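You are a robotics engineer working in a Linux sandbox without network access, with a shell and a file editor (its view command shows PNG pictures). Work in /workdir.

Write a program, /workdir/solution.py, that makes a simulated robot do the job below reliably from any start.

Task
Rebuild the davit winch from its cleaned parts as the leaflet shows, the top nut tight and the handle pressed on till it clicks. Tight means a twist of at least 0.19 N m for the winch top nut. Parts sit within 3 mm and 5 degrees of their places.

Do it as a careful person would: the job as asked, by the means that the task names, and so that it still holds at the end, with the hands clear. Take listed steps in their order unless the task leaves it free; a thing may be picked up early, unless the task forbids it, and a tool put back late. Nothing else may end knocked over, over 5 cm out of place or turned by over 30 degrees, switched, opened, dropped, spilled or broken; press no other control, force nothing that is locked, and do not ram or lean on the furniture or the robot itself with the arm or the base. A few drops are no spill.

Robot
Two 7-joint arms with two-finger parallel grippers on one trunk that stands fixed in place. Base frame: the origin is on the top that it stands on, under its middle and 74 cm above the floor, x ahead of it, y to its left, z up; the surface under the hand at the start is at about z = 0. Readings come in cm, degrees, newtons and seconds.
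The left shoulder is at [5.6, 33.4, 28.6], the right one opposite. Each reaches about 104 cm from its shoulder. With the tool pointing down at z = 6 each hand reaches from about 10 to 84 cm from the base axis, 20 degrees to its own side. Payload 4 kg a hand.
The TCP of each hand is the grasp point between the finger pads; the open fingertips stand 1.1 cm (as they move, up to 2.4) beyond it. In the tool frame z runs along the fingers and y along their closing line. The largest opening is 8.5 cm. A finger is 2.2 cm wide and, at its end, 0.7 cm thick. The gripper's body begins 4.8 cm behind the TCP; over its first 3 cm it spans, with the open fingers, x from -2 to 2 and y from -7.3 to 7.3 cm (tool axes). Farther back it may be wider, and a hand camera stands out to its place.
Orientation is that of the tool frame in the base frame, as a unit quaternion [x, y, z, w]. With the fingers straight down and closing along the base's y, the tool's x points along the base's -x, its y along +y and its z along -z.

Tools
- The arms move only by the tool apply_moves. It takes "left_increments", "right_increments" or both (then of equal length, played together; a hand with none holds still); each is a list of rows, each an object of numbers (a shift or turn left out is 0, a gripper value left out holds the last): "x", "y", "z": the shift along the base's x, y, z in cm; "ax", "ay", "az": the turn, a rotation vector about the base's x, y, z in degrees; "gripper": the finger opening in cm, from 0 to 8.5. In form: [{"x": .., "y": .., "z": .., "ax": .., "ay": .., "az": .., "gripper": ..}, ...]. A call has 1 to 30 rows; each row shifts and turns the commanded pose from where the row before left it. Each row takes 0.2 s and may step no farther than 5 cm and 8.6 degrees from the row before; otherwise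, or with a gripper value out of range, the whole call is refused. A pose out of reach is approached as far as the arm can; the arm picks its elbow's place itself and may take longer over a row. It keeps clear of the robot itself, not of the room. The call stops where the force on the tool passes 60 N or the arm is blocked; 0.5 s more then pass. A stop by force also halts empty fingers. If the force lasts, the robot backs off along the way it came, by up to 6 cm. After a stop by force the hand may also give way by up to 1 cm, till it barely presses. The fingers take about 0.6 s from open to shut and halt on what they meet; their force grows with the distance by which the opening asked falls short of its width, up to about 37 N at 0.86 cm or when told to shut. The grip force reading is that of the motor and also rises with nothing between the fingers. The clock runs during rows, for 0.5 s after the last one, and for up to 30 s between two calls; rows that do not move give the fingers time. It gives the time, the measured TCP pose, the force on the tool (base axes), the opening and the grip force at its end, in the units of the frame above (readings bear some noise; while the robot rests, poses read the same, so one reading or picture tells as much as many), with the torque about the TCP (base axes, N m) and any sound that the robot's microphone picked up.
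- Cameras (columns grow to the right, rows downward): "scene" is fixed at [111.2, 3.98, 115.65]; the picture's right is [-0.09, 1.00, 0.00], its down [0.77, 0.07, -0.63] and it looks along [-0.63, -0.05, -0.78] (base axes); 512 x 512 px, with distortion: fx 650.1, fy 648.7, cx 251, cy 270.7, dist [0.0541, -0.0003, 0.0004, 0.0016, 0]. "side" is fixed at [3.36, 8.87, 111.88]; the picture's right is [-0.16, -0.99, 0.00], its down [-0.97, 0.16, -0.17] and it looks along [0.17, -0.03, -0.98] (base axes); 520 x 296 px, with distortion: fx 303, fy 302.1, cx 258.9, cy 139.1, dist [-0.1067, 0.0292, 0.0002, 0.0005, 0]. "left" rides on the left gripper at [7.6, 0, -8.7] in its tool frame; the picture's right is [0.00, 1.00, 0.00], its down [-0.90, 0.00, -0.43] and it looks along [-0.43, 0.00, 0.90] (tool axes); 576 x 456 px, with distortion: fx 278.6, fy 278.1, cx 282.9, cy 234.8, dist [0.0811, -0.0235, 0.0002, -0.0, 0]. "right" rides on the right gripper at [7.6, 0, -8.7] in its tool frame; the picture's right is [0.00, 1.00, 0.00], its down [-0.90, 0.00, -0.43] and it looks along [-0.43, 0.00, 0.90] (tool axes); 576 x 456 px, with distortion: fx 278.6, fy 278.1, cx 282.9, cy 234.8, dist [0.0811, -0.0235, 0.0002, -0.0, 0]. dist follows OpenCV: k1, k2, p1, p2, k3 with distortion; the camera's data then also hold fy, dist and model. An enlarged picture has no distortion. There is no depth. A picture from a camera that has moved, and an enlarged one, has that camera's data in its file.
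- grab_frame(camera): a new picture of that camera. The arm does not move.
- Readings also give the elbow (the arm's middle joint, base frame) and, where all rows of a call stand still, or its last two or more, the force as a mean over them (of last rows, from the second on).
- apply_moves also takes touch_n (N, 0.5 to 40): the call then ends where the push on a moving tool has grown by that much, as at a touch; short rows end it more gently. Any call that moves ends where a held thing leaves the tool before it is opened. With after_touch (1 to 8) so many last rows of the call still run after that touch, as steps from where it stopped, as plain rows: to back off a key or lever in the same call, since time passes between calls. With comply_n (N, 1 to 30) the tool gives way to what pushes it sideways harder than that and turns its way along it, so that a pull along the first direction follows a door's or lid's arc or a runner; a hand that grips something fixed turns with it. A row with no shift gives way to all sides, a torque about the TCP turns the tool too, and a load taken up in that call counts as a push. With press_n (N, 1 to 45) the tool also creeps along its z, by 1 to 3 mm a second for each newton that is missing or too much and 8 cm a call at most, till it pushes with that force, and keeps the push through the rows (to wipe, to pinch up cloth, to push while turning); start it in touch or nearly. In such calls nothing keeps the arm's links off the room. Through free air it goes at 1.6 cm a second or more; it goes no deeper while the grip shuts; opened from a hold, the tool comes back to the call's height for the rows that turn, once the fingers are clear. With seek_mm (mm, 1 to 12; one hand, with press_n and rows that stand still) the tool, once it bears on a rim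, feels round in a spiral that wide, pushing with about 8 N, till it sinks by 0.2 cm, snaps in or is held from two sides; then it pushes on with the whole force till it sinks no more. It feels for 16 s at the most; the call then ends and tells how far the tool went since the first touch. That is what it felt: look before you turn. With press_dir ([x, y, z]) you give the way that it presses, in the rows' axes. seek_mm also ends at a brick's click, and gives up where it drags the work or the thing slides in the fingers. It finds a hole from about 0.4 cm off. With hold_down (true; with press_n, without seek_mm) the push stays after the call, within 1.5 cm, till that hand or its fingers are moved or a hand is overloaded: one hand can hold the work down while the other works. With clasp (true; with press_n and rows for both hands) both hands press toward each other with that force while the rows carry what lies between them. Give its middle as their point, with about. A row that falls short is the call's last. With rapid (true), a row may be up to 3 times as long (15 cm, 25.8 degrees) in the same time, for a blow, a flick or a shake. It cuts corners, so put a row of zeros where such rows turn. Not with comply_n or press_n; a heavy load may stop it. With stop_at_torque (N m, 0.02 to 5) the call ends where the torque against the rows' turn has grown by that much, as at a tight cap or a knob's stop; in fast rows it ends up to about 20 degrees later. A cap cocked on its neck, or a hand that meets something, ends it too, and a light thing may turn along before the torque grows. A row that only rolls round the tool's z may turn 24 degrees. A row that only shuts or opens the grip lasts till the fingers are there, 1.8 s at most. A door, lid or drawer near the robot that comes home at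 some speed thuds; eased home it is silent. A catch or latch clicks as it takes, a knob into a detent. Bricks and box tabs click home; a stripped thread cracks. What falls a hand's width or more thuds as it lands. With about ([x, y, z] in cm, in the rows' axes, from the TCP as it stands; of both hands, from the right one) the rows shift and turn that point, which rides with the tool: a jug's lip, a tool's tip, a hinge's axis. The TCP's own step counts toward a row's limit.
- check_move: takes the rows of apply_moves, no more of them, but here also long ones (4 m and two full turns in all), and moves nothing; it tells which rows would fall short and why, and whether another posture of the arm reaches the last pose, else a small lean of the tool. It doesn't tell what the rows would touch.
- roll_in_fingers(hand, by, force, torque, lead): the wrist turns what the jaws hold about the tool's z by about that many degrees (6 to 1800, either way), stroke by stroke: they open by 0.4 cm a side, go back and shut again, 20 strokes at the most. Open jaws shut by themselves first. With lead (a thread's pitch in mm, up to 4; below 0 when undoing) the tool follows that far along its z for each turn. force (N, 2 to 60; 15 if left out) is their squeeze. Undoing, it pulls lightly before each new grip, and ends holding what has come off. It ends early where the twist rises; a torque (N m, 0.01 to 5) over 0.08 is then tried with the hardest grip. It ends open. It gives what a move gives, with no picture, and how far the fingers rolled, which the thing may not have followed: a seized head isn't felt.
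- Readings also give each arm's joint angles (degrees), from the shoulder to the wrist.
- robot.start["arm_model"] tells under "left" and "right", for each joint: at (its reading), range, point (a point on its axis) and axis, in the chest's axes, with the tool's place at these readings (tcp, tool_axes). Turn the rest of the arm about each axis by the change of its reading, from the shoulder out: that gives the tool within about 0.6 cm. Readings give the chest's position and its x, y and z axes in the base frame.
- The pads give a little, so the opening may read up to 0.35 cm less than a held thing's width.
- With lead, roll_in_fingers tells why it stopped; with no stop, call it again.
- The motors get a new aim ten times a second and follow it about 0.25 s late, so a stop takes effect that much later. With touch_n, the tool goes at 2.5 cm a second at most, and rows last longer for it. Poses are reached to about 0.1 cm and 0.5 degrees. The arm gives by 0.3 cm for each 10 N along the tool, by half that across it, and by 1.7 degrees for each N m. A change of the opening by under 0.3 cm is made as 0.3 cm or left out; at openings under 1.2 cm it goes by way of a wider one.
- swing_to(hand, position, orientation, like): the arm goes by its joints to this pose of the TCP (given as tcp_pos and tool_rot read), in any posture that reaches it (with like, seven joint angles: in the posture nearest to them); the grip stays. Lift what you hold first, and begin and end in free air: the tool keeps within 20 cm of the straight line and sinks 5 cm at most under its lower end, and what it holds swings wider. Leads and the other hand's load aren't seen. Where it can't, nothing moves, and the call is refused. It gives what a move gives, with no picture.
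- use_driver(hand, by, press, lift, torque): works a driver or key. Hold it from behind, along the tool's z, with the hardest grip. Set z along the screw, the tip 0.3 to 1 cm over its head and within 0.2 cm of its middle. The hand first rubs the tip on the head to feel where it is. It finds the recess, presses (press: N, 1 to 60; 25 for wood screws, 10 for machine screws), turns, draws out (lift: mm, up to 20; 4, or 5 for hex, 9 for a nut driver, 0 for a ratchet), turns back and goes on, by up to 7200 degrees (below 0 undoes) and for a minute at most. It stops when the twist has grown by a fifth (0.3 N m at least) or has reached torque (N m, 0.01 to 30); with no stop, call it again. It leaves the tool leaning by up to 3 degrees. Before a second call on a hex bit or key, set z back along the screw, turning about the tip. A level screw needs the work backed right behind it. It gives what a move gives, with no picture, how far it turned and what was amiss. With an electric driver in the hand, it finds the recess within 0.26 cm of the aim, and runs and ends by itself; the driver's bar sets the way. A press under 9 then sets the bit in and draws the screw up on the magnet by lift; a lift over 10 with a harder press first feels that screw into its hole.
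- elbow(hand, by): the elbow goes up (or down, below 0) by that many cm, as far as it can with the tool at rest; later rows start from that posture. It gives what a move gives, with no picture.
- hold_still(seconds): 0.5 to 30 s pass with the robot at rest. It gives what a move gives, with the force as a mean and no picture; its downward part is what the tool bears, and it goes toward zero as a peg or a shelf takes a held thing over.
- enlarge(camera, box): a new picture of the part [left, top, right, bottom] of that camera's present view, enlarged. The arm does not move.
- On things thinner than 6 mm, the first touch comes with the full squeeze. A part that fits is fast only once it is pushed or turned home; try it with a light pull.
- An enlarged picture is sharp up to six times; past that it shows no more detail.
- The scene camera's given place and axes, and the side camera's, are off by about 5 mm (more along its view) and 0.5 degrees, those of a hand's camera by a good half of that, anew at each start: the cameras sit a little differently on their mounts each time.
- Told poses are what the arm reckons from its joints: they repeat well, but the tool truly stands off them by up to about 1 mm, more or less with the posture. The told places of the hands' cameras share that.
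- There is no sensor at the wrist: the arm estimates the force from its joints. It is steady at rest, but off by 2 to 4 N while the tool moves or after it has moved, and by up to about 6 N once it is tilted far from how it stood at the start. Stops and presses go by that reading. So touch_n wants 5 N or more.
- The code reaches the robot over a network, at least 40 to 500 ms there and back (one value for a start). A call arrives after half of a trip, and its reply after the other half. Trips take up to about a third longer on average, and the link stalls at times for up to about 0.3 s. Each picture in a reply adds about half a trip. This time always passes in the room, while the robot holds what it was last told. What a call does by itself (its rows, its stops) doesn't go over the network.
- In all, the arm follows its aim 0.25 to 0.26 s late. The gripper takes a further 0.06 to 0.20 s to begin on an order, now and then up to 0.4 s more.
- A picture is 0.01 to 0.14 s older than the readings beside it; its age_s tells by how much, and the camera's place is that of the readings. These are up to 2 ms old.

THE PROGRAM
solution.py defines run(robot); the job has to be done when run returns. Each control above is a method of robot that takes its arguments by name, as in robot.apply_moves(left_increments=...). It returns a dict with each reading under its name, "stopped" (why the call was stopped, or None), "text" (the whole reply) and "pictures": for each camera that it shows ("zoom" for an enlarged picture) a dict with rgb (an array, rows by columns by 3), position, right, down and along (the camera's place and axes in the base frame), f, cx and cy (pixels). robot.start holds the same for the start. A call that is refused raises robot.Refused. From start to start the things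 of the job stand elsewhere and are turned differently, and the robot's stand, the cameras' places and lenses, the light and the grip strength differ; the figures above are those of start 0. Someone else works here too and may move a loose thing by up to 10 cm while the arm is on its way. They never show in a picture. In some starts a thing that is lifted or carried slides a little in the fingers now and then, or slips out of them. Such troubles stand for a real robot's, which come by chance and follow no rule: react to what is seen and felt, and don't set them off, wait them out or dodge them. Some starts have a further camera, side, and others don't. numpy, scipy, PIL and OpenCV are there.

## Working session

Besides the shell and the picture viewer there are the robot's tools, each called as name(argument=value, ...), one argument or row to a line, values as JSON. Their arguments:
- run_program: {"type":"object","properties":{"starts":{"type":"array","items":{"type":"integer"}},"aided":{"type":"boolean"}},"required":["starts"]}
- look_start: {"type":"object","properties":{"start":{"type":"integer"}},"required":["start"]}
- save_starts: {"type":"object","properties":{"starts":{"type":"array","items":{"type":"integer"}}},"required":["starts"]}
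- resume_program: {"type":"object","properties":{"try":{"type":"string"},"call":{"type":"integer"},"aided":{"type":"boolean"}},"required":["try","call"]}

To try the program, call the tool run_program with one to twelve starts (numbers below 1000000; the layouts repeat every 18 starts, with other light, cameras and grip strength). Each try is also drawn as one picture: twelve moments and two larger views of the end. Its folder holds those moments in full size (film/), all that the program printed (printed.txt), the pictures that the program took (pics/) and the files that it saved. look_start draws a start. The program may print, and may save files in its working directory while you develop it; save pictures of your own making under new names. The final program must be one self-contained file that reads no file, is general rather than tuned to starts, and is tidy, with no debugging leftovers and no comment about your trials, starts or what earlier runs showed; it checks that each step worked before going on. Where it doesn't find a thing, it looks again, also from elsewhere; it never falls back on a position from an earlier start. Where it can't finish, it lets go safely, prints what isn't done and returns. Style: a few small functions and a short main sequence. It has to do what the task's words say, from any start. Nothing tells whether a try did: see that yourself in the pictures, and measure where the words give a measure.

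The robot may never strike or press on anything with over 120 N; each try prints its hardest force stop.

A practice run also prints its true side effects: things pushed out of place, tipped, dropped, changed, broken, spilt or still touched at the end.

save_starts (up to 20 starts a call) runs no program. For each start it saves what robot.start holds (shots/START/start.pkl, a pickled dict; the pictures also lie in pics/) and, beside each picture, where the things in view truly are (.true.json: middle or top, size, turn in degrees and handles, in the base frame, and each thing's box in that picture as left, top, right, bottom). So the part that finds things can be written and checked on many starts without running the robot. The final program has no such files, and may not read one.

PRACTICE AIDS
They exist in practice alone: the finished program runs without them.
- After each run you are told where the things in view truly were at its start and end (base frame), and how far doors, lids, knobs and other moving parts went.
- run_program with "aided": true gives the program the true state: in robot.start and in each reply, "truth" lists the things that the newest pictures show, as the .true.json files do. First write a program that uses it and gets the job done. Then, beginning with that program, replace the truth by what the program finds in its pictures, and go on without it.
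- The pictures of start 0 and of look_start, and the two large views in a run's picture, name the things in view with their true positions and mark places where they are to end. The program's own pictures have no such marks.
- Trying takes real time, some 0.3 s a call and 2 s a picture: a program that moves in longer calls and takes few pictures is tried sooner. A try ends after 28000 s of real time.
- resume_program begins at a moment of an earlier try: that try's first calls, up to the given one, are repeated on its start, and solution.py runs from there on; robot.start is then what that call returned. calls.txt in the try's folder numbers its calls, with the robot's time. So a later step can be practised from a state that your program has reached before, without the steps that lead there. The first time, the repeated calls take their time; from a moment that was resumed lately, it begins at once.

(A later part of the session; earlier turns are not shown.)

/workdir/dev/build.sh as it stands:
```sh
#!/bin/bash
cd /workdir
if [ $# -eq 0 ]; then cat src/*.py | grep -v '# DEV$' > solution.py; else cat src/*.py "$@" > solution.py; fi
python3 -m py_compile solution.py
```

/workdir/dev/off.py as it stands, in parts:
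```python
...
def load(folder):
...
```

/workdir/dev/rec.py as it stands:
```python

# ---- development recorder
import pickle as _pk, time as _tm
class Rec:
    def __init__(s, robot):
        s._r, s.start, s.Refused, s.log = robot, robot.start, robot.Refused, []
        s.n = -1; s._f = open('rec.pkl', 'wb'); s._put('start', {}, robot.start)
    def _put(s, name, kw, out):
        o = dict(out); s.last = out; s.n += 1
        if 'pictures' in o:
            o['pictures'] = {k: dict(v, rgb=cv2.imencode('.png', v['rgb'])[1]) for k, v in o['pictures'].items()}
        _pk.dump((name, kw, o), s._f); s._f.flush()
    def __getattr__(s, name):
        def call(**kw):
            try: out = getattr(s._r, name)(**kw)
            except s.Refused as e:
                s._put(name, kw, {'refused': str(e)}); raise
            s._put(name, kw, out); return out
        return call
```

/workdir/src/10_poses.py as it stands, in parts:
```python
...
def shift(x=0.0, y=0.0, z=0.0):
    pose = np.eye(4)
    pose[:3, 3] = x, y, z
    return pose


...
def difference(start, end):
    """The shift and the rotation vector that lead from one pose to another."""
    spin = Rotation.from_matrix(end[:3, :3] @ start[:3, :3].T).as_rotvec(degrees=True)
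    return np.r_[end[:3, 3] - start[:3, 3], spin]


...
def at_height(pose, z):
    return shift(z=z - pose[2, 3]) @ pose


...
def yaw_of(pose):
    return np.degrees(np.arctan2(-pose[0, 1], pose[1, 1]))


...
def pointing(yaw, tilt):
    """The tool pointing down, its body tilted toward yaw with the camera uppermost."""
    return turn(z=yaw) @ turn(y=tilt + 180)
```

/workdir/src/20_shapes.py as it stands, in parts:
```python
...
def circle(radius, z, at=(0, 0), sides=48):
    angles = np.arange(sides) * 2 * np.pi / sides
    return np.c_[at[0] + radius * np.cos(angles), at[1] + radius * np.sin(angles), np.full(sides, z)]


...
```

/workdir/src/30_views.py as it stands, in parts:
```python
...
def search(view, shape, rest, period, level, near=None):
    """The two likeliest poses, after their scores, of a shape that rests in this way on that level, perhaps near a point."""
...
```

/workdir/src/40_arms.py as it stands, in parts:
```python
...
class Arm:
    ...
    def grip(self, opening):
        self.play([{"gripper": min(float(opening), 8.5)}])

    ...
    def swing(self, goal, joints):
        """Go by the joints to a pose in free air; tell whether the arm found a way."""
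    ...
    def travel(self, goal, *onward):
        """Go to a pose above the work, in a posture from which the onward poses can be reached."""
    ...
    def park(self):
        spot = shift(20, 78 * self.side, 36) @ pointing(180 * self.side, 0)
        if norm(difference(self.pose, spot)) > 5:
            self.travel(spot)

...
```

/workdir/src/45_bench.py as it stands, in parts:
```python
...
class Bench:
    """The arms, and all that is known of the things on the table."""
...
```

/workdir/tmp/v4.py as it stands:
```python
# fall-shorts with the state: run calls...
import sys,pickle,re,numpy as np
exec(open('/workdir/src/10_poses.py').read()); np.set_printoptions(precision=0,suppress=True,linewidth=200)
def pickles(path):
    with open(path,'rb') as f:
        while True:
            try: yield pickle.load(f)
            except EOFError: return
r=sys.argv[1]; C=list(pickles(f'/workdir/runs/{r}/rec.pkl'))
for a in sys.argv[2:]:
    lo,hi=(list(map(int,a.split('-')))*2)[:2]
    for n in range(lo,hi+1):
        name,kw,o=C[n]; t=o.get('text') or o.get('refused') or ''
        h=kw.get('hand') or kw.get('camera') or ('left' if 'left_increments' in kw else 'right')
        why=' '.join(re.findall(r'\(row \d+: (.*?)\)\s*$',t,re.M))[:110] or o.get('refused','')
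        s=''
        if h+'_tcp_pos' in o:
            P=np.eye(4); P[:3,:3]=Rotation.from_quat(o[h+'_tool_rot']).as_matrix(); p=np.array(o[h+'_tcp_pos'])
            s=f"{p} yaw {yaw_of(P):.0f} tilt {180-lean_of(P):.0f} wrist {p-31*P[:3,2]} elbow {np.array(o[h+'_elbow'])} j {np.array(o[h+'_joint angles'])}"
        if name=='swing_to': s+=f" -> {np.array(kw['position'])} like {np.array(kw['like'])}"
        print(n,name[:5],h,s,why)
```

```bash
cd /workdir && python3 tmp/v4.py 016_start38 74-80 202-214 487-493; grep -E "^(PLAN|SWING|UNW|TROUB)" runs/016_start38/log.txt | sed 's/  */ /g' | cut -c1-170 | head -32
```

```text
74 apply right [ 26. -26.  26.] yaw 32 tilt 0 wrist [ 26. -26.  57.] elbow [  7. -48.  68.] j [ 90. -22.  51. 126.  18.  70. 164.] 
75 apply right [ 26. -19.  23.] yaw 133 tilt 0 wrist [ 26. -19.  54.] elbow [ 46. -37.  39.] j [173. -76.  39. 127.  44. 117. 175.] joint 6, 7 at its end (1 is at the shoulder); short by 0.5 cm and 7.0 degrees
76 apply right [ 26. -19.  24.] yaw 133 tilt 0 wrist [ 26. -19.  55.] elbow [ 46. -37.  40.] j [173. -75.  39. 126.  44. 118. 175.] joint 6, 7 at its end (1 is at the shoulder); short by 1.8 cm and 0.0 degrees
77 swing right [ 14. -16.  28.] yaw 174 tilt 60 wrist [-12. -13.  44.] elbow [ 10. -13.  65.] j [ 80.  30. -70. 132.  36. 105. 176.] -> [ 14. -16.  28.] like [107.  58. -35. 139.  55.  75. 150.] 
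78 apply right [ 14. -16.  12.] yaw 174 tilt 60 wrist [-13. -13.  28.] elbow [ 2.  2. 51.] j [ 98.  59. -50. 139.  51.  88. 147.] the arm would meet the robot's body; short by 3.9 cm and 0.0 degrees
79 apply right [ 14. -16.  22.] yaw 174 tilt 60 wrist [-12. -13.  38.] elbow [ 8. -6. 61.] j [ 89.  40. -63. 136.  40.  97. 164.] 
80 apply right [ 14. -16.  12.] yaw 174 tilt 60 wrist [-13. -13.  28.] elbow [ 2.  2. 51.] j [ 99.  59. -50. 139.  51.  88. 148.] the arm would meet the robot's body; short by 0.7 cm and 0.0 degrees
202 apply right [15.  9. 22.] yaw 165 tilt 60 wrist [-11.  16.  38.] elbow [ 4. -3. 58.] j [  96.   46.  -22.   88.   55.  100. -150.] 
203 apply right [31. -4. 22.] yaw 10 tilt 0 wrist [31. -4. 53.] elbow [ 1. -7. 61.] j [ 104.   38.   88.  108.  -39.   75. -175.] 
204 apply right [32. -8. 22.] yaw -30 tilt 0 wrist [32. -8. 53.] elbow [ 8.  8. 39.] j [  89.   75.  127.  110.  -60.  118. -175.] joint 6, 7 at its end (1 is at the shoulder); short by 0.4 cm and 5.0 degrees
205 apply right [32. -8. 23.] yaw -30 tilt 0 wrist [32. -8. 54.] elbow [ 8.  8. 40.] j [  89.   74.  128.  110.  -59.  118. -175.] joint 6, 7 at its end (1 is at the shoulder); short by 2.0 cm and 0.0 degrees
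206 swing right  -> [ 34. -13.  28.] like [  12.   57.   36.  140.  -85.   88. -166.] it found no way there; nothing moved
207 apply right [ 33. -10.  30.] yaw -29 tilt 0 wrist [ 33. -10.  61.] elbow [ 9.  5. 47.] j [  88.   64.  129.  102.  -52.  118. -176.] joint 6, 7 at its end (1 is at the shoulder); short by 1.1 cm and 0.0 degrees
208 swing right [ 35. -16.  50.] yaw -150 tilt 0 wrist [ 35. -16.  81.] elbow [ 10. -31.  70.] j [ 31.   6.   1.  65.   0. 110.  -0.] -> [ 35. -16.  50.] like [ 30.   5.  -0.  65.   0. 109.  -0.] 
209 apply right [ 34. -14.  30.] yaw -3 tilt 0 wrist [ 34. -14.  61.] elbow [  3. -10.  64.] j [ 101.   32.  103.  103.  -31.   86. -175.] 
210 apply right [ 34. -14.  27.] yaw -40 tilt 0 wrist [ 34. -14.  58.] elbow [14.  6. 44.] j [  81.   68.  130.  108.  -53.  118. -175.] joint 6, 7 at its end (1 is at the shoulder); short by 0.6 cm and 7.0 degrees
211 apply right [ 34. -14.  28.] yaw -40 tilt 0 wrist [ 34. -14.  59.] elbow [14.  5. 45.] j [  81.   67.  131.  107.  -52.  118. -175.] 
212 swing right  -> [ 34. -13.  28.] like [  12.   57.   36.  140.  -85.   88. -166.] it found no way there; nothing moved
213 apply right [ 34. -14.  28.] yaw -40 tilt 0 wrist [ 34. -14.  59.] elbow [14.  5. 45.] j [  81.   67.  131.  107.  -52.  118. -175.] joint 6, 7 at its end (1 is at the shoulder); short by 4.5 cm and 0.0 degrees
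214 swing right [ 35. -16.  50.] yaw -150 tilt 0 wrist [ 35. -16.  81.] elbow [ 10. -31.  70.] j [ 34.   5.   5.  65.  -1. 109.   0.] -> [ 35. -16.  50.] like [ 30.   5.  -0.  65.   0. 109.  -0.] 
487 apply right [28. 12. 22.] yaw 173 tilt 0 wrist [28. 12. 53.] elbow [ 20. -16.  64.] j [ 50.  32. -22.  82.  12.  68. -80.] 
488 apply right [28. 13. 10.] yaw 120 tilt 38 wrist [18. 30. 34.] elbow [13.  3. 50.] j [  80.   60.    2.   59.   23.   91. -145.] 
489 check right  the arm would meet the other arm; short by 2.9 cm and 0.0 degrees; no clear posture reaches the last pose from
490 apply right [28. 13. 28.] yaw 120 tilt 38 wrist [18. 30. 53.] elbow [13. -1. 55.] j [  80.   50.    2.   44.   25.  112. -134.] 
491 swing right [28. 13. 28.] yaw 120 tilt 38 wrist [18. 30. 53.] elbow [12. -1. 55.] j [  81.   51.    7.   44.   22.  112. -132.] -> [28. 13. 28.] like [  79.   60.   -0.   59.   24.   92. -145.] 
492 apply right [28. 13. 10.] yaw 119 tilt 38 wrist [18. 30. 34.] elbow [12.  3. 49.] j [  82.   60.    7.   58.   19.   91. -142.] 
493 check right  the arm would meet the other arm; short by 2.7 cm and 0.0 degrees; no clear posture reaches the last pose from
PLAN direct large gear right 6.50 [ 15.84 -16.49 0.71] tilt 60 w 4.10 yaw 174 115 [34.86 -7.2 5.48] call 73 t 237.70
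SWING right [ 14.18 -16.31 8.32] [172.8 -76.2 39.4 126.6 44.4 117.4 175.3] [107.18 58.49 -35.29 139.5 54.9 75.09 149.66]
TROUBLE the arm does not get there call 78
PLAN direct large gear right 8.96 [ 15.84 -16.49 0.71] tilt 60 w 4.10 yaw 174 115 [34.86 -7.2 5.48] call 79 t 269.60
SWING right [ 14.18 -16.31 8.32] [ 98.6 58.6 -50.1 138.8 50.9 87.7 147.6] [107.18 58.49 -35.29 139.5 54.9 75.09 149.66]
TROUBLE the arm does not get there call 83
PLAN direct large gear right 11.96 [ 15.84 -16.49 0.71] tilt 60 w 4.10 yaw 174 115 [34.86 -7.2 5.48] call 84 t 278.70
SWING right [ 14.18 -16.31 8.32] [ 97.8 58.5 -50.7 138.9 51. 88. 147.4] [107.18 58.49 -35.29 139.5 54.9 75.09 149.66]
TROUBLE the arm does not get there call 88
PLAN aside large gear left 1.73 [ 15.84 -16.49 0.71] tilt 0 w 4.10 yaw -165 -165 [25.44 5.25 4.22] call 89 t 213.40
SWING right [ 20. -78. 36.] [-101.6 47.8 -87.6 92.8 45.2 117.7 175.4] [-72.73 21.87 0. 69.38 -0. 88.74 72.73]
PLAN direct large gear right 4.94 [25.67 5.25 1.93] tilt 60 w 4.10 yaw 145 115 [34.86 -7.2 5.48] call 111 t 315.40
PLAN direct small gear right 4.12 [23.61 25.51 1.9 ] tilt 45 w 2.65 yaw -32 -11 [39.99 -8.94 5.86] call 136 t 413.20
PLAN direct small gear right 3.29 [32.3 27.83 1.9 ] tilt 52 w 2.65 yaw -154 116 [33.42 -4.84 5.74] call 158 t 461.60
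SWING right [31.24 27.31 9.76] [ -71.9 -43. -136. 91.6 21.8 25.3 -72.2] [ 86.19 50.8 -0. 96.2 89.45 43.16 -136.26]
PLAN direct small gear right 8.09 [16.84 9.01 0.7 ] tilt 60 w 2.65 yaw 165 -94 [ 33.83 -13.31 5.55] call 183 t 515.70
PLAN aside small gear right 1.60 [16.93 8.98 0.71] tilt 0 w 2.67 yaw 180 -180 [27.04 21.28 4.35] call 187 t 523.40
PLAN direct small gear right 8.11 [16.87 8.97 0.7 ] tilt 60 w 2.65 yaw 165 -94 [ 33.83 -13.31 5.55] call 191 t 538.30
SWING right [ 33.83 -13.27 9.02] [ 88.8 74.9 127.3 110.4 -59.9 117.6 -175.3] [ 11.59 57.02 36.14 139.68 -84.81 88.15 -165.68]
UNWIND right [ 31.2 5.6 0.9 64.9 0.2 109.6 -0.1]
SWING right [ 33.83 -13.27 9.02] [ 81. 68. 130.5 107.8 -52.6 117.5 -175.2] [ 11.59 57.02 36.14 139.68 -84.81 88.15 -165.68]
UNWIND right [ 34.2 5.2 4.8 65.4 -0.6 109.3 0.3]
TROUBLE the arm does not get there call 214
PLAN direct small gear right 10.16 [16.9 8.97 0.83] tilt 60 w 2.65 yaw 165 -94 [ 33.83 -13.31 5.55] call 220 t 614.50
SWING right [ 33.84 -13.31 9.05] [ 88.8 75.2 127.5 110.5 -59.8 117.5 -175.3] [ 11.3 57.21 36.03 139.36 -84.42 88.38 -165.86]
UNWIND right [ 88. 65.5 129.3 103.6 -52.7 117.6 -175.2]
SWING right [ 33.84 -13.31 9.05] [ 87.9 65.7 129.3 104. -52.7 117.4 -175.3] [ 11.3 57.21 36.03 139.36 -84.42 88.38 -165.86]
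UNWIND right [ 34. 5.2 4.5 65.5 -0.5 109.2 0. ]
TROUBLE the arm does not get there call 240
PLAN direct small gear right 13.38 [16.89 8.98 0.75] tilt 60 w 2.65 yaw 165 -94 [ 33.83 -13.31 5.55] call 246 t 669.00
PLAN direct small gear left 12.58 [16.91 8.95 0.75] tilt 60 w 2.65 yaw 165 -139 [ 32.61 -12.71 5.55] call 250 t 364.00
SWING right [ 20. -78. 36.] [ 95.2 35.5 -21.6 103.2 49.8 92.2 -152.4] [-72.73 21.87 0. 69.38 -0. 88.74 72.73]
```

```bash
cd /workdir && grep -v "^    play" runs/016_start37/log.txt | sed 's/  */ /g' | cut -c1-150 | sed -n '/PLAN aside pawl left/,$p' | head -40; echo; grep -v "^    play" runs/016_start40/log.txt | sed 's/  */ /g' | cut -c1-150 | sed -n '/PLAN aside pawl/,$p' | grep -vE "reject|held|base|lowered" | head -50
```

```text
PLAN aside pawl left 5.36 [16.02 40.31 0.7 ] tilt 35 w 1.17 yaw 15 44 [28.25 39.04 3.97] call 250 t 557.40
 found 256 pawl 0.74 [16.13 40.23 0.7 ] lean 0 yaw 21 true pawl off [-0.07 0.03 -0. ] tilt 0 yaw 20.0 | pawl:2.3/0.40 pawl:6.3/0.74 pawl:6.3/0.74 lean
 gripped 1.19 1.17
PLAN direct pawl right 3.84 [27.77 38.56 1.89] tilt 45 w 2.45 yaw -40 180 [31.23 6.61 7.78] call 271 t 614.30
 found 278 pawl 0.69 [27.82 38.65 1.9 ] lean 0 yaw 50 true pawl off [ 0.02 0.05 -0. ] tilt 0 yaw 50.0 | pawl:2.4/0.42 pawl:5.5/0.69 pawl:5.6/0.69 lean
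 gripped 2.44 2.45
 held 289 pawl 0.62 [-0.05 -0.1 -0.02 -1.27 -0.21 -0.58] true pawl off [ 0.04 -0.04 0.1 ] tilt 1 yaw -91.0
 base [ 0.08 -0.21 -0. 0. -0. -0.1 ] (0.23 41.79)
 lowered [ 0.05 0.02 0.04 -0.24 -0.26 -0.24] [0.6 2.6 7.3]
 found 296 pawl 0.86 [32.24 6.4 5.78] lean 0 yaw -91 true pawl off [ 0.04 -0.1 -0.02] tilt 0 yaw -91.0 | pawl:2.0/0.38 pawlL:2.0/0.43 pawl:7.5/0.86 le
RESULT 296 pawl [ 0.12 -0.23 0. -0.03 0.03 -0.36] true pawl off [ 0.04 -0.1 -0.02] tilt 0 yaw -91.0
TROUBLE no pawl is within reach call 296
 found 304 drum 0.47 [44.05 -8.22 6.41] lean 1 yaw -11 true drum off [0.05 0.18 0.01] tilt 0 yaw -163.0 | drum:16.2/0.47 drum:10.0/0.37 drum:-7.3/0.07
 found 312 pawl 0.73 [16.05 30.63 0.7 ] lean 0 yaw 139 true pawl off [-0.25 0.03 0. ] tilt 0 yaw 140.0 | spacerL:0.6/0.25 pawl:2.5/0.43 pawl:5.7/0.73 
TROUBLE no pawl is within reach call 312
 found 316 pawl 0.71 [16.04 30.61 0.7 ] lean 0 yaw 139 true pawl off [-0.26 0.01 0. ] tilt 0 yaw 140.0 | pawlL:0.6/0.28 pawl:2.5/0.43 pawl:5.5/0.71 le
TROUBLE no pawl is within reach call 316
 found 320 pawl 0.72 [16.03 30.6 0.7 ] lean 0 yaw 139 true pawl off [-0.27 -0. 0. ] tilt 0 yaw 140.0 | pawlL:0.6/0.28 pawl:2.7/0.45 pawl:5.6/0.72 lean
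TROUBLE no pawl is within reach call 320
 found 324 pawl 0.72 [15.99 30.6 0.7 ] lean 0 yaw 139 true pawl off [-0.31 0. 0. ] tilt 0 yaw 140.0 | pawlL:0.5/0.26 pawl:2.4/0.43 pawl:5.6/0.72 lean 
TROUBLE no pawl is within reach call 324
 found 328 pawl 0.72 [15.98 30.6 0.7 ] lean 0 yaw 139 true pawl off [-0.32 -0. 0. ] tilt 0 yaw 140.0 | spacerL:0.6/0.25 pawl:2.5/0.43 pawl:5.6/0.72 le
TROUBLE no pawl is within reach call 328
 found 332 pawl 0.72 [15.98 30.6 0.7 ] lean 0 yaw 139 true pawl off [-0.32 -0. 0. ] tilt 0 yaw 140.0 | spacerL:0.8/0.27 pawl:2.5/0.43 pawl:5.6/0.72 le
TROUBLE no pawl is within reach call 332
 found 336 pawl 0.71 [16.04 30.61 0.7 ] lean 0 yaw 139 true pawl off [-0.26 0.01 0. ] tilt 0 yaw 140.0 | spacerL:0.7/0.25 pawl:2.4/0.42 pawl:5.5/0.71 
TROUBLE no pawl is within reach call 336
 found 340 pawl 0.73 [16.05 30.64 0.7 ] lean 0 yaw 139 true pawl off [-0.25 0.04 0. ] tilt 0 yaw 140.0 | spacerL:0.9/0.28 pawl:2.6/0.44 pawl:5.7/0.73 
TROUBLE no pawl is within reach call 340
 found 344 pawl 0.72 [16.02 30.61 0.7 ] lean 0 yaw 139 true pawl off [-0.28 0.01 0. ] tilt 0 yaw 140.0 | spacerL:0.9/0.28 pawl:2.6/0.44 pawl:5.6/0.72 
TROUBLE no pawl is within reach call 344
 found 348 pawl 0.71 [16.01 30.6 0.7 ] lean 0 yaw 139 true pawl off [-0.29 -0. 0. ] tilt 0 yaw 140.0 | spacerL:1.0/0.28 pawl:2.6/0.44 pawl:5.5/0.71 le
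TROUBLE no pawl is within reach call 348
 found 352 pawl 0.71 [16.01 30.6 0.7 ] lean 0 yaw 139 true pawl off [-0.29 -0. 0. ] tilt 0 yaw 140.0 | spacerL:0.8/0.27 pawl:2.5/0.43 pawl:5.5/0.71 le
TROUBLE no pawl is within reach call 352

PLAN aside pawl right 8.49 [15.72 38.02 0.48] tilt 20 w 2.61 yaw 150 149 [28.55 26.98 3.8 ] call 322 t 853.40
 found 326 pawl 0.80 [15.69 37.96 0.47] lean 90 yaw -158 true pawl off [-0.01 -0.04 -0.03] tilt 90 yaw -68.0 | pawlL:0.9/0.32 pawlL:4.1/0.80 pawlL:4.1
TROUBLE no pawl is within reach call 326
 found 332 pawl 0.68 [15.58 37.99 0.59] lean 97 yaw -22 true pawl off [-0.12 -0.01 0.09] tilt 90 yaw -68.0 | pawl:0.2/0.22 pawlL:2.9/0.57 pawlL:2.9/0.
 found 333 spacer 0.47 [24.59 52.61 1.67] lean 90 yaw -91 true pawl off [ 8.89 14.61 1.17] tilt 90 yaw -68.0 | spacerL:2.7/0.40 bearingL:3.0/0.42 spac
 found nothing [26.36 61.78 1. ]
 found nothing [24.13 58.31 1. ]
SWING left [ 3.01 54.24 23.16] [-175.8 -19.1 -84.5 122. -18.1 78. -169. ] [ -53.06 30.97 59.99 108.37 -11.37 88.51 -149.35]
 found 346 pawl 0.77 [20.06 26.15 1.9 ] lean 0 yaw 47 true pawl off [-0.14 -0.45 0. ] tilt 0 yaw 47.0 | pawl:1.2/0.33 pawlL:1.8/0.48 pawl:5.9/0.77 lea
PLAN aside pawl right 3.38 [20.06 26.15 1.9 ] tilt 0 w 2.42 yaw 135 134 [27.84 25.4 4.37] call 346 t 882.90
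 found 352 pawl 0.84 [20.21 26.52 1.91] lean 0 yaw 47 true pawl off [ 0.01 -0.08 0.01] tilt 0 yaw 47.0 | pawl:0.1/0.21 pawlL:0.1/0.23 pawl:6.9/0.84 le
 gripped 2.43 2.42
PLAN direct pawl right 3.17 [27.92 27.39 1.91] tilt 38 w 2.45 yaw -44 180 [31.59 1.42 7.87] call 363 t 1006.20
 found 368 pawl 0.77 [27.95 27.37 1.9 ] lean 0 yaw 45 true pawl off [ 0.05 -0.03 0. ] tilt 0 yaw 46.0 | pawl:3.1/0.52 pawl:5.7/0.75 pawl:5.9/0.77 lean
 gripped 2.43 2.45
 found 386 pawl 0.90 [32.27 1.45 5.79] lean 0 yaw -91 true pawl off [-0.03 -0.05 -0.01] tilt 0 yaw -91.0 | pawl:2.8/0.47 pawl:7.4/0.90 pawl:7.4/0.90 l
RESULT 386 pawl [ 0.09 0.01 0.01 -0.02 0.01 -0.11] true pawl off [-0.03 -0.05 -0.01] tilt 0 yaw -91.0
PLAN aside pawl right 7.15 [15.58 37.99 0.59] tilt 20 w 2.57 yaw 150 149 [28.48 27.06 3.88] call 386 t 1043.30
SWING right [16.22 37.64 8.68] [ 68.6 55.7 -18.8 36.9 2.1 83.8 -106.4] [ 73.5 64.58 -0. 41.9 -20.74 69.94 -96.93]
UNWIND right [ 29.1 5.6 -1.1 64.9 0. 109.5 -0.3]
SWING right [16.22 37.64 8.68] [ 70.1 56. -10.1 35.9 -8.7 84. -104.8] [ 73.5 64.58 -0. 41.9 -20.74 69.94 -96.93]
UNWIND right [ 32.8 5.4 3.4 65.1 -0.5 109.6 0.2]
TROUBLE the arm does not get there call 396
PLAN aside pawl right 7.62 [15.58 37.99 0.59] tilt 20 w 2.57 yaw -30 -31 [28.48 27.06 3.88] call 396 t 1082.50
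SWING right [16.22 37.64 8.68] [ 60. 50.4 -30.5 51.5 10.6 77.9 68.7] [ 73.5 64.58 -0. 41.9 -20.74 69.94 83.07]
UNWIND right [ 26.1 5.6 -5. 65. 0.7 109.4 -0.6]
SWING right [16.22 37.64 8.68] [ 60.4 51. -30.1 50. 10.1 78.9 68.4] [ 73.5 64.58 -0. 41.9 -20.74 69.94 83.07]
UNWIND right [ 26. 5.4 -4.7 65.2 0.4 109.2 -0.6]
TROUBLE the arm does not get there call 406
PLAN aside pawl right 10.15 [15.58 37.99 0.59] tilt 20 w 2.57 yaw 150 149 [28.48 27.06 3.88] call 406 t 1121.90
SWING right [16.22 37.64 8.68] [ 70.4 56.7 -9.2 34.6 -9.9 84.4 -104.4] [ 73.5 64.58 -0. 41.9 -20.74 69.94 -96.93]
UNWIND right [ 28.3 5.6 -2.2 65. 0.1 109.5 -0.6]
SWING right [16.22 37.64 8.68] [ 70.3 56.3 -9.1 35.3 -10. 84.2 -104.3] [ 73.5 64.58 -0. 41.9 -20.74 69.94 -96.93]
UNWIND right [ 28.7 5.4 -1.8 65.1 0.3 109.5 -0.4]
TROUBLE the arm does not get there call 416
PLAN aside pawl right 10.62 [15.58 37.99 0.59] tilt 20 w 2.57 yaw -30 -31 [28.48 27.06 3.88] call 416 t 1154.40
SWING right [16.22 37.64 8.68] [ 60.4 50.8 -30. 50.2 10.2 78.7 68.8] [ 73.5 64.58 -0. 41.9 -20.74 69.94 83.07]
UNWIND right [ 26.6 5.7 -4.4 64.8 0.6 109.6 -0.7]
SWING right [16.22 37.64 8.68] [ 60. 50.3 -29.9 51.1 9.8 78. 69. ] [ 73.5 64.58 -0. 41.9 -20.74 69.94 83.07]
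UNWIND right [ 26.9 5.6 -3.8 65. 0.2 109.4 -0.5]
TROUBLE the arm does not get there call 426
PLAN aside pawl right 13.15 [15.58 37.99 0.59] tilt 20 w 2.57 yaw 150 149 [28.48 27.06 3.88] call 426 t 1196.00
SWING right [16.22 37.64 8.68] [ 70.2 56.6 -9.7 34.5 -9.5 84.6 -104.6] [ 73.5 64.58 -0. 41.9 -20.74 69.94 -96.93]
UNWIND right [ 28.1 5.6 -2.4 65. 0.3 109.5 -0.5]
SWING right [16.22 37.64 8.68] [ 70.3 56. -9. 35.9 -10.1 83.5 -104.2] [ 73.5 64.58 -0. 41.9 -20.74 69.94 -96.93]
UNWIND right [ 28.8 5.6 -1.8 64.9 0.4 109.6 -0.7]
TROUBLE the arm does not get there call 436
PLAN aside pawl right 13.62 [15.58 37.99 0.59] tilt 20 w 2.57 yaw -30 -31 [28.48 27.06 3.88] call 436 t 1232.60
SWING right [16.22 37.64 8.68] [ 60.2 50.7 -29.8 50.6 9.8 78.3 69.3] [ 73.5 64.58 -0. 41.9 -20.74 69.94 83.07]
UNWIND right [ 25.4 5.6 -5.6 64.9 0.4 109.4 -0.7]
```

```bash
cd /workdir && cat > tmp/v5.py <<'E'
import pickle,numpy as np,cv2
ims=[]
for s in (0,3,8,5,11,14):
    st=pickle.load(open(f'shots/{s}/start.pkl','rb')); p=st['pictures']['scene']; im=p['rgb'].copy()
    R=np.array([p['right'],p['down'],p['along']]); 
    def pr(q):
        l=R@(np.array(q,float)-p['position']); return tuple(int(v) for v in (l[:2]/l[2]*p['f']+(p['cx'],p['cy'])))
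    for x,c in ((0,(255,0,0)),(-10,(0,255,0)),(-20,(255,255,0))):
        for z in range(0,90,10): cv2.circle(im,pr((x,0,z)),2,c,-1)
    ims.append(im); print(s,p['position'], 'side' in st['pictures'] and st['pictures']['side']['position'])
cv2.imwrite('tmp/a.png',np.vstack([np.hstack(ims[:3]),np.hstack(ims[3:])])[...,::-1])
E
python3 tmp/v5.py
```

```text
0 [111.2    3.98 115.65] [  3.36   8.87 111.88]
3 [-10.11 111.09  84.75] [9.0000e-02 7.0000e+00 1.1301e+02]
8 [24.27 73.78 87.95] [  3.13  11.67 114.4 ]
5 [91.65 11.83 75.91] [ -3.26 -14.55 111.02]
11 [110.87   6.71 118.18] [-39.39 115.9  123.57]
14 [77.04 22.73 96.4 ] [ -7.42   6.77 108.19]
```

View /workdir/tmp/a.png

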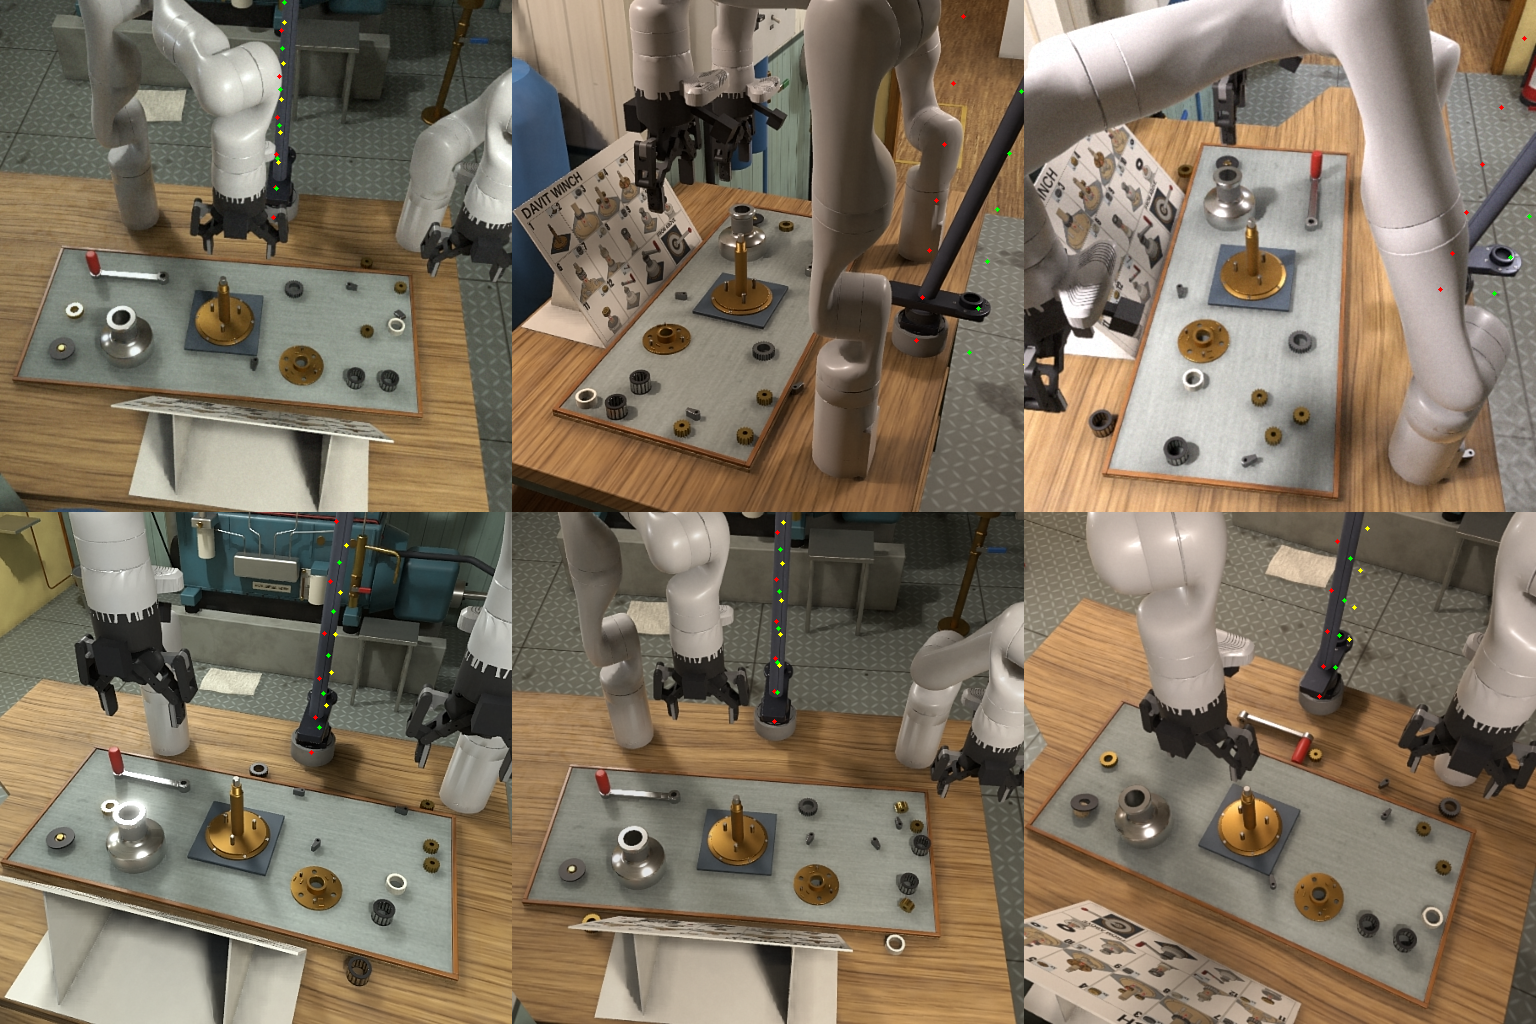

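```bash
cd /workdir && cat > dev/x_gap.py <<'E'

import re
def probe(robot, arm, start, way):
    rows = arm.rows([at_height(start, 24), start, shift(*way) @ start], 60)
    rows = [r for r in rows]
    t = robot.check_move(**{arm.name + '_increments': rows})['text']
    m = re.search(r'row.*', t)
    return len(rows), (m[0][:150] if 'fall short' in t else 'ok')
def big(arm, poses):
    rows, start = [], arm.pose
    for pose in poses:
        rows.append(dict(zip(("x", "y", "z", "ax", "ay", "az"), difference(start, pose).tolist()))); start = pose
    return rows
def run(robot):
    robot = Rec(robot); bench = Bench(robot); L, R = bench.arms
    for arm in bench.arms:
        s = arm.side
        arm.travel(shift(22, 58 * s, 36) @ pointing(180 * s, 0))
        print(arm.name, arm.joints, arm.reply['t'])
        for j3 in (-90,):
            print(arm.swing(shift(5.6, 64 * s, 33) @ pointing(-90 * s, 0), np.array([0, 0, j3, 100, 0, 80, 0.])), arm.joints, arm.reply['t'], arm.reply[arm.name + '_elbow'])
    R.travel(shift(30, 30, 24) @ pointing(-180, 0)); print(R.joints, R.reply['t'])
    for yaw, tilt in ((180, 0), (90, 0), (-135, 0), (-45, 0), (180, -20), (-45, 20), (-90, 30), (120, 38)):
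        R.travel(shift(32, 28, 22) @ pointing(yaw, tilt))
        for y in (24, 28, 33.4, 40):
            out = []
            for z in (2.5, 12, 22):
                start = shift(33, y, z if z > 10 else 2.5) @ pointing(yaw, tilt)
                t = robot.check_move(right_increments=big(R, [start, shift(-28) @ start]))['text']
                m = re.search(r'row (\d): (.*?); short by ([\d.]+)', t)
                out.append(f"{5 + float(m[3]):.1f}{'' if m[1] == '2' else '!'}{'' if 'other arm' in m[2] else m[2][-12:]}" if m else 'ok')
            print(yaw, tilt, 'y', y, out)
    print(t)
    # the pole
    R.travel(shift(25, -5, 24) @ pointing(180, 0))
    for tilt in (0, 30, 60):
        for y in (0, -8):
            start = shift(33, y, 3) @ pointing(180, tilt)
            t = robot.check_move(right_increments=big(R, [start, shift(-33) @ start]))['text']
            m = re.search(r'row (\d): (.*?); short by ([\d.]+)', t)
            print('pole', tilt, y, m and m.groups())
    # own column
    R.travel(shift(30, -30, 24) @ pointing(0, 40))
    for yaw, tilt in ((0, 35), (0, 50), (60, 50), (-60, 50), (90, 60)):
        out = []
        for z in (2.5, 12, 22):
            start = shift(33, -32, z) @ pointing(yaw, tilt)
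            t = robot.check_move(right_increments=big(R, [start, shift(-28) @ start]))['text']
            m = re.search(r'row (\d): (.*?); short by ([\d.]+)', t)
            out.append(m and f'{5 + float(m[3]):.1f} {m[1]} {m[2][:28]}')
        print('own', yaw, tilt, out)
    print([l for l in open('log.txt') if 'play' not in l])
E
dev/build.sh dev/rec.py dev/truth.py dev/x_gap.py
```

```text
(no output)
```

run_program(
  starts=[8],
)

```text
start 8: the program crashed; ended at 61 s after 59 calls; force stops 0; side effects: none; picture: runs/017_start8/film.png
truly, at the start (base frame, cm): large winch gear middle [25.6, 15.4, 1.9], turned -90.0 degrees; small winch gear middle [24.3, 29.4, 1.9], turned -108.0 degrees; small winch gear middle [31.3, 26.9, 1.9], turned 121.0 degrees; small winch gear middle [28.4, 33.2, 1.9], turned -67.0 degrees; gear carrier middle [42.4, 16.6, 2.2], turned 83.0 degrees; winch pawl middle [48.7, 6.5, 1.9], turned 102.0 degrees; winch pawl middle [31.5, 37.4, 1.9], turned -152.0 degrees; winch pawl middle [-1.0, 32.5, 0.7], turned 21.0 degrees; roller bearing middle [55.4, 33.6, 1.3], turned -53.0 degrees; bearing spacer middle [42.5, 24.9, 2.0], turned -171.0 degrees; roller bearing middle [42.6, 37.4, 2.5], turned -125.0 degrees; winch drum middle [42.7, -15.8, 6.4], turned 85.0 degrees; winch top plate middle [45.6, -30.6, 2.3], turned -90.0 degrees; winch top nut middle [54.9, -28.9, 0.6], turned -143.0 degrees; winch handle middle [25.6, -21.1, 4.9], turned -90.0 degrees; winch pedestal middle [35.6, 1.4, 9.1], turned -90.0 degrees
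truly, at the end (base frame, cm): large winch gear middle [25.6, 15.4, 1.9], turned -90.0 degrees; small winch gear middle [24.3, 29.4, 1.9], turned -108.0 degrees; small winch gear middle [31.3, 26.9, 1.9], turned 121.0 degrees; small winch gear middle [28.4, 33.2, 1.9], turned -67.0 degrees; gear carrier middle [42.4, 16.6, 2.2], turned 83.0 degrees; winch pawl middle [48.7, 6.5, 1.9], turned 102.0 degrees; winch pawl middle [31.5, 37.4, 1.9], turned -152.0 degrees; winch pawl middle [-1.0, 32.5, 0.7], turned 21.0 degrees; roller bearing middle [55.4, 33.6, 1.3], turned -53.0 degrees; bearing spacer middle [42.5, 24.9, 2.0], turned -171.0 degrees; roller bearing middle [42.6, 37.4, 2.5], turned -125.0 degrees; winch drum middle [42.7, -15.8, 6.4], turned 85.0 degrees; winch top plate middle [45.6, -30.6, 2.3], turned -90.0 degrees; winch top nut middle [54.9, -28.9, 0.6], turned -143.0 degrees; winch handle middle [25.6, -21.1, 4.9], turned -90.0 degrees; winch pedestal middle [35.6, 1.4, 9.1], turned -90.0 degrees
left [ 54.3 -40.1  60.5 100.2  34.6 100.    6.3] 7.9
True [-71.   -0.3  19.9 102.6   0.2  77.5   0.9] 14.7 [5.4, 33.2, 70.69]
right [ 12.5  -8.1  62.3 100.1   7.   83.8  48.8] 23.1
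True [-54.6  -0.8  36.1 102.9   0.5  77.8   0.8] 28.0 [5.4, -33.19, 70.68]
[ 63.5  63.1 -41.7  19.2  37.6 102.2 -76.6] 35.4
180 0 y 24 ["12.9robot's body", "12.9robot's body", '13.9']
180 0 y 28 ['16.5', "16.5robot's body", '17.3']
180 0 y 33.4 ['17.4', "17.5robot's body", '7.3!he shoulder)']
180 0 y 40 ['15.4!he shoulder)', '14.5!he shoulder)', '13.7!he shoulder)']
90 0 y 24 ['12.0', '12.4', '13.2']
90 0 y 28 ["17.5robot's body", "17.5robot's body", '18.6']
90 0 y 33.4 ["19.3robot's body", "19.3robot's body", '7.4!he shoulder)']
90 0 y 40 ['15.4!he shoulder)', '14.7!he shoulder)', '13.9!he shoulder)']
-135 0 y 24 ["15.5robot's body", "15.5robot's body", '16.5']
-135 0 y 28 ["18.0robot's body", "18.0robot's body", '18.7']
-135 0 y 33.4 ['17.5', '16.7', '7.1!he shoulder)']
-135 0 y 40 ['15.4!he shoulder)', '14.5!he shoulder)', '13.8!he shoulder)']
-45 0 y 24 ["18.6robot's body", '18.9', '19.0']
-45 0 y 28 ["19.6robot's body", '20.0', '19.7']
-45 0 y 33.4 ["19.4robot's body", '19.9', '7.3!he shoulder)']
-45 0 y 40 ['15.4!he shoulder)', '14.5!he shoulder)', '13.6!he shoulder)']
Traceback (most recent call last):
  File "solution.py", line 1443, in run
    R.travel(shift(32, 28, 22) @ pointing(yaw, tilt))
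    ~~~~~~~~^^^^^^^^^^^^^^^^^^^^^^^^^^^^^^^^^^^^^^^^^
  File "solution.py", line 703, in travel
    raise Trouble("the arm does not get there")
<run_path>.Trouble: the arm does not get there
```

```bash
cd /workdir && cat > dev/x_gap.py <<'E'

import re
def big(arm, poses):
    rows, start = [], arm.pose
    for pose in poses:
        rows.append(dict(zip(("x", "y", "z", "ax", "ay", "az"), difference(start, pose).tolist()))); start = pose
    return rows
def probe(robot, arm, start, way):
    t = robot.check_move(**{arm.name + '_increments': big(arm, [start, shift(*way) @ start])})['text']
    m = re.search(r'row (\d): (.*?); short by ([\d.]+)', t)
    if not m: return 'ok'
    end = start[:3, 3] + way - np.array(way) / norm(way) * float(m[3])
    return f"{end[0]:.1f},{end[1]:.1f}{'' if m[1] == '2' else '!'} {m[2][:11] if 'joint' in m[2] else m[2][-5:]}"
def go(arm, pose):
    try: arm.travel(pose); return True
    except Trouble: print('no way to', pose[:3, 3], yaw_of(pose), arm.joints)
def run(robot):
    robot = Rec(robot); bench = Bench(robot); L, R = bench.arms
    R.park(); L.grip(2)
    for yaw, tilt in ((0, 35), (0, 50), (45, 50), (-45, 45), (90, 60), (-90, 60), (-70, 50)):
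        if go(L, shift(28, 30, 22) @ pointing(yaw, tilt)):
            for y in (26, 33.4, 40):
                print('own', yaw, tilt, y, [probe(robot, L, shift(28, y, z) @ pointing(yaw, tilt), (-23, 0, 0)) for z in (2, 10, 22)])
    for yaw, tilt in ((90, 50), (90, 62), (135, 50), (135, 62), (180, 50), (180, 62)):
        if go(L, shift(-12, 50, 24) @ pointing(yaw, tilt)):
            print('behind', yaw, tilt, L.joints, [probe(robot, L, shift(-15, 32.5, z) @ pointing(yaw, tilt), (16, 0, 0)) for z in (1.5, 8, 22)])
    L.park(); R.grip(2)
    for yaw, tilt in (180, 0), (180, 30), (180, 60), (150, 60), (-150, 60):
        if go(R, shift(30, -5, 22) @ pointing(yaw, tilt)):
            print('pole', yaw, tilt, [probe(robot, R, shift(33, y, 3) @ pointing(yaw, tilt), (-33, 0, 0)) for y in (10, 0, -8, -16)])
    for yaw, tilt in (-90, 30), (-90, 60), (-110, 50), (-135, 50):
        if go(R, shift(25, 20, 22) @ pointing(yaw, tilt)):
            print('other', yaw, tilt, [probe(robot, R, shift(28, y, z) @ pointing(yaw, tilt), (-23, 0, 0)) for y in (26, 33.4, 40) for z in (2, 22)])
    print(sum('SWING' in l for l in open('log.txt')))
    raise SystemExit
E
dev/build.sh dev/rec.py dev/truth.py dev/x_gap.py
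```

```text
(no output)
```

run_program(
  starts=[8],
  aided=true,
)

```text
start 8: the program ran to its end; ended at 173 s after 167 calls; force stops 0; side effects: none; picture: runs/018_start8/film.png
truly, at the start (base frame, cm): large winch gear middle [25.6, 15.4, 1.9], turned -90.0 degrees; small winch gear middle [24.3, 29.4, 1.9], turned -108.0 degrees; small winch gear middle [31.3, 26.9, 1.9], turned 121.0 degrees; small winch gear middle [28.4, 33.2, 1.9], turned -67.0 degrees; gear carrier middle [42.4, 16.6, 2.2], turned 83.0 degrees; winch pawl middle [48.7, 6.5, 1.9], turned 102.0 degrees; winch pawl middle [31.5, 37.4, 1.9], turned -152.0 degrees; winch pawl middle [-1.0, 32.5, 0.7], turned 21.0 degrees; roller bearing middle [55.4, 33.6, 1.3], turned -53.0 degrees; bearing spacer middle [42.5, 24.9, 2.0], turned -171.0 degrees; roller bearing middle [42.6, 37.4, 2.5], turned -125.0 degrees; winch drum middle [42.7, -15.8, 6.4], turned 85.0 degrees; winch top plate middle [45.6, -30.6, 2.3], turned -90.0 degrees; winch top nut middle [54.9, -28.9, 0.6], turned -143.0 degrees; winch handle middle [25.6, -21.1, 4.9], turned -90.0 degrees; winch pedestal middle [35.6, 1.4, 9.1], turned -90.0 degrees
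truly, at the end (base frame, cm): large winch gear middle [25.6, 15.4, 1.9], turned -90.0 degrees; small winch gear middle [24.3, 29.4, 1.9], turned -108.0 degrees; small winch gear middle [31.3, 26.9, 1.9], turned 121.0 degrees; small winch gear middle [28.4, 33.2, 1.9], turned -67.0 degrees; gear carrier middle [42.4, 16.6, 2.2], turned 83.0 degrees; winch pawl middle [48.7, 6.5, 1.9], turned 102.0 degrees; winch pawl middle [31.5, 37.4, 1.9], turned -152.0 degrees; winch pawl middle [-1.0, 32.5, 0.7], turned 21.0 degrees; roller bearing middle [55.4, 33.6, 1.3], turned -53.0 degrees; bearing spacer middle [42.5, 24.9, 2.0], turned -171.0 degrees; roller bearing middle [42.6, 37.4, 2.5], turned -125.0 degrees; winch drum middle [42.7, -15.8, 6.4], turned 85.0 degrees; winch top plate middle [45.6, -30.6, 2.3], turned -90.0 degrees; winch top nut middle [54.9, -28.9, 0.6], turned -143.0 degrees; winch handle middle [25.6, -21.1, 4.9], turned -90.0 degrees; winch pedestal middle [35.6, 1.4, 9.1], turned -90.0 degrees
0.5,40.0  body']
own -45 45 26 ['5.4,26.0  body', '10.2,26.0  body', '9.6,26.0  body']
own -45 45 33.4 ['13.2,33.4  body', '14.6,33.4  body', '14.8,33.4  body']
own -45 45 40 ['13.9,40.0  body', '13.8,40.0  body', '14.2,40.0  body']
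own 90 60 26 ['18.2,26.0  body', '21.1,26.0 joint 4 at ', '20.0,26.0  body']
own 90 60 33.4 ['16.1,33.4  body', '15.9,33.4  body', '17.2,33.4  body']
own 90 60 40 ['ok', '11.5,40.0  body', '10.0,40.0  body']
own -90 60 26 ['5.9,26.0  body', '10.8,26.0  body', '9.9,26.0  body']
own -90 60 33.4 ['16.2,33.4  body', '16.2,33.4  body', '16.1,33.4  body']
own -90 60 40 ['18.4,40.0  body', '20.0,40.0 joint 4, 7 ', '19.7,40.0  body']
own -70 50 26 ['ok', '9.7,26.0  body', '9.3,26.0  body']
own -70 50 33.4 ['14.9,33.4  body', '14.9,33.4  body', '15.4,33.4  body']
own -70 50 40 ['16.5,40.0 joint 4 at ', '17.1,40.0 joint 4 at ', '17.4,40.0  body']
behind 90 50 [ -92.9   32.6   31.4  102.5   10.9   91.5 -147.5] ['-4.3,32.5  body', '-4.3,32.5  body', '-3.9,32.5  body']
behind 90 62 [ -92.3   41.3   31.4   98.9   12.3   97.7 -147.2] ['-3.8,32.5  body', '-3.8,32.5  body', '-5.0,32.5  body']
behind 135 50 [-109.8   39.1   42.1   94.8   -8.9  103.6 -156.8] ['-0.6,32.5  body', '-1.9,32.5  body', '-2.0,32.5  body']
behind 135 62 [-112.6   47.5   40.2   90.2   -7.8  111.6 -154.6] ['-0.1,32.5  body', '-1.9,32.5  body', '-2.0,32.5  body']
behind 180 50 [161.1  58.7 -78.8  99.4  12.2  92.9 111.7] ['ok', '-1.6,32.5  body', '-2.0,32.5  body']
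behind 180 62 [163.2  65.8 -75.6  95.3   8.6  98.  112.3] ['ok', '-1.6,32.5  body', '-2.2,32.5  body']
pole 180 0 ['ok', '6.9,0.0  body', '3.8,-8.0  body', '22.3,-16.0 joint 4 at ']
pole 180 30 ['ok', '16.9,0.0  body', '7.7,-8.0  body', '5.6,-16.0! joint 4 at ']
pole 180 60 ['9.3,10.0  body', '9.2,0.0!  body', '10.9,-8.0  body', '15.1,-16.0! joint 4, 7 ']
pole 150 60 ['30.3,10.0  body', '14.1,0.0  body', '26.8,-8.0  body', '1.7,-16.0!  body']
no way to [30. -5. 22.] -150.0 [  99.8   34.8   15.9  111.6   45.6   73.6 -143.9]
other -90 30 ['11.5,26.0  body', '15.9,26.0 r arm', '17.9,33.4  body', '22.3,33.4 r arm', '17.9,40.0  body', '22.3,40.0 r arm']
other -90 60 ['ok', '9.8,26.0 r arm', '16.4,33.4  body', '18.5,33.4 r arm', '18.5,40.0  body', '20.1,40.0 r arm']
other -110 50 ['9.0,26.0  body', '9.5,26.0 r arm', '19.2,33.4  body', '20.7,33.4 r arm', '19.1,40.0  body', '24.4,40.0 r arm']
other -135 50 ['12.9,26.0  body', '19.5,26.0 r arm', '21.0,33.4  body', '24.8,33.4 r arm', '28.0,40.0 r arm', '7.8,40.0! r arm']
4
```

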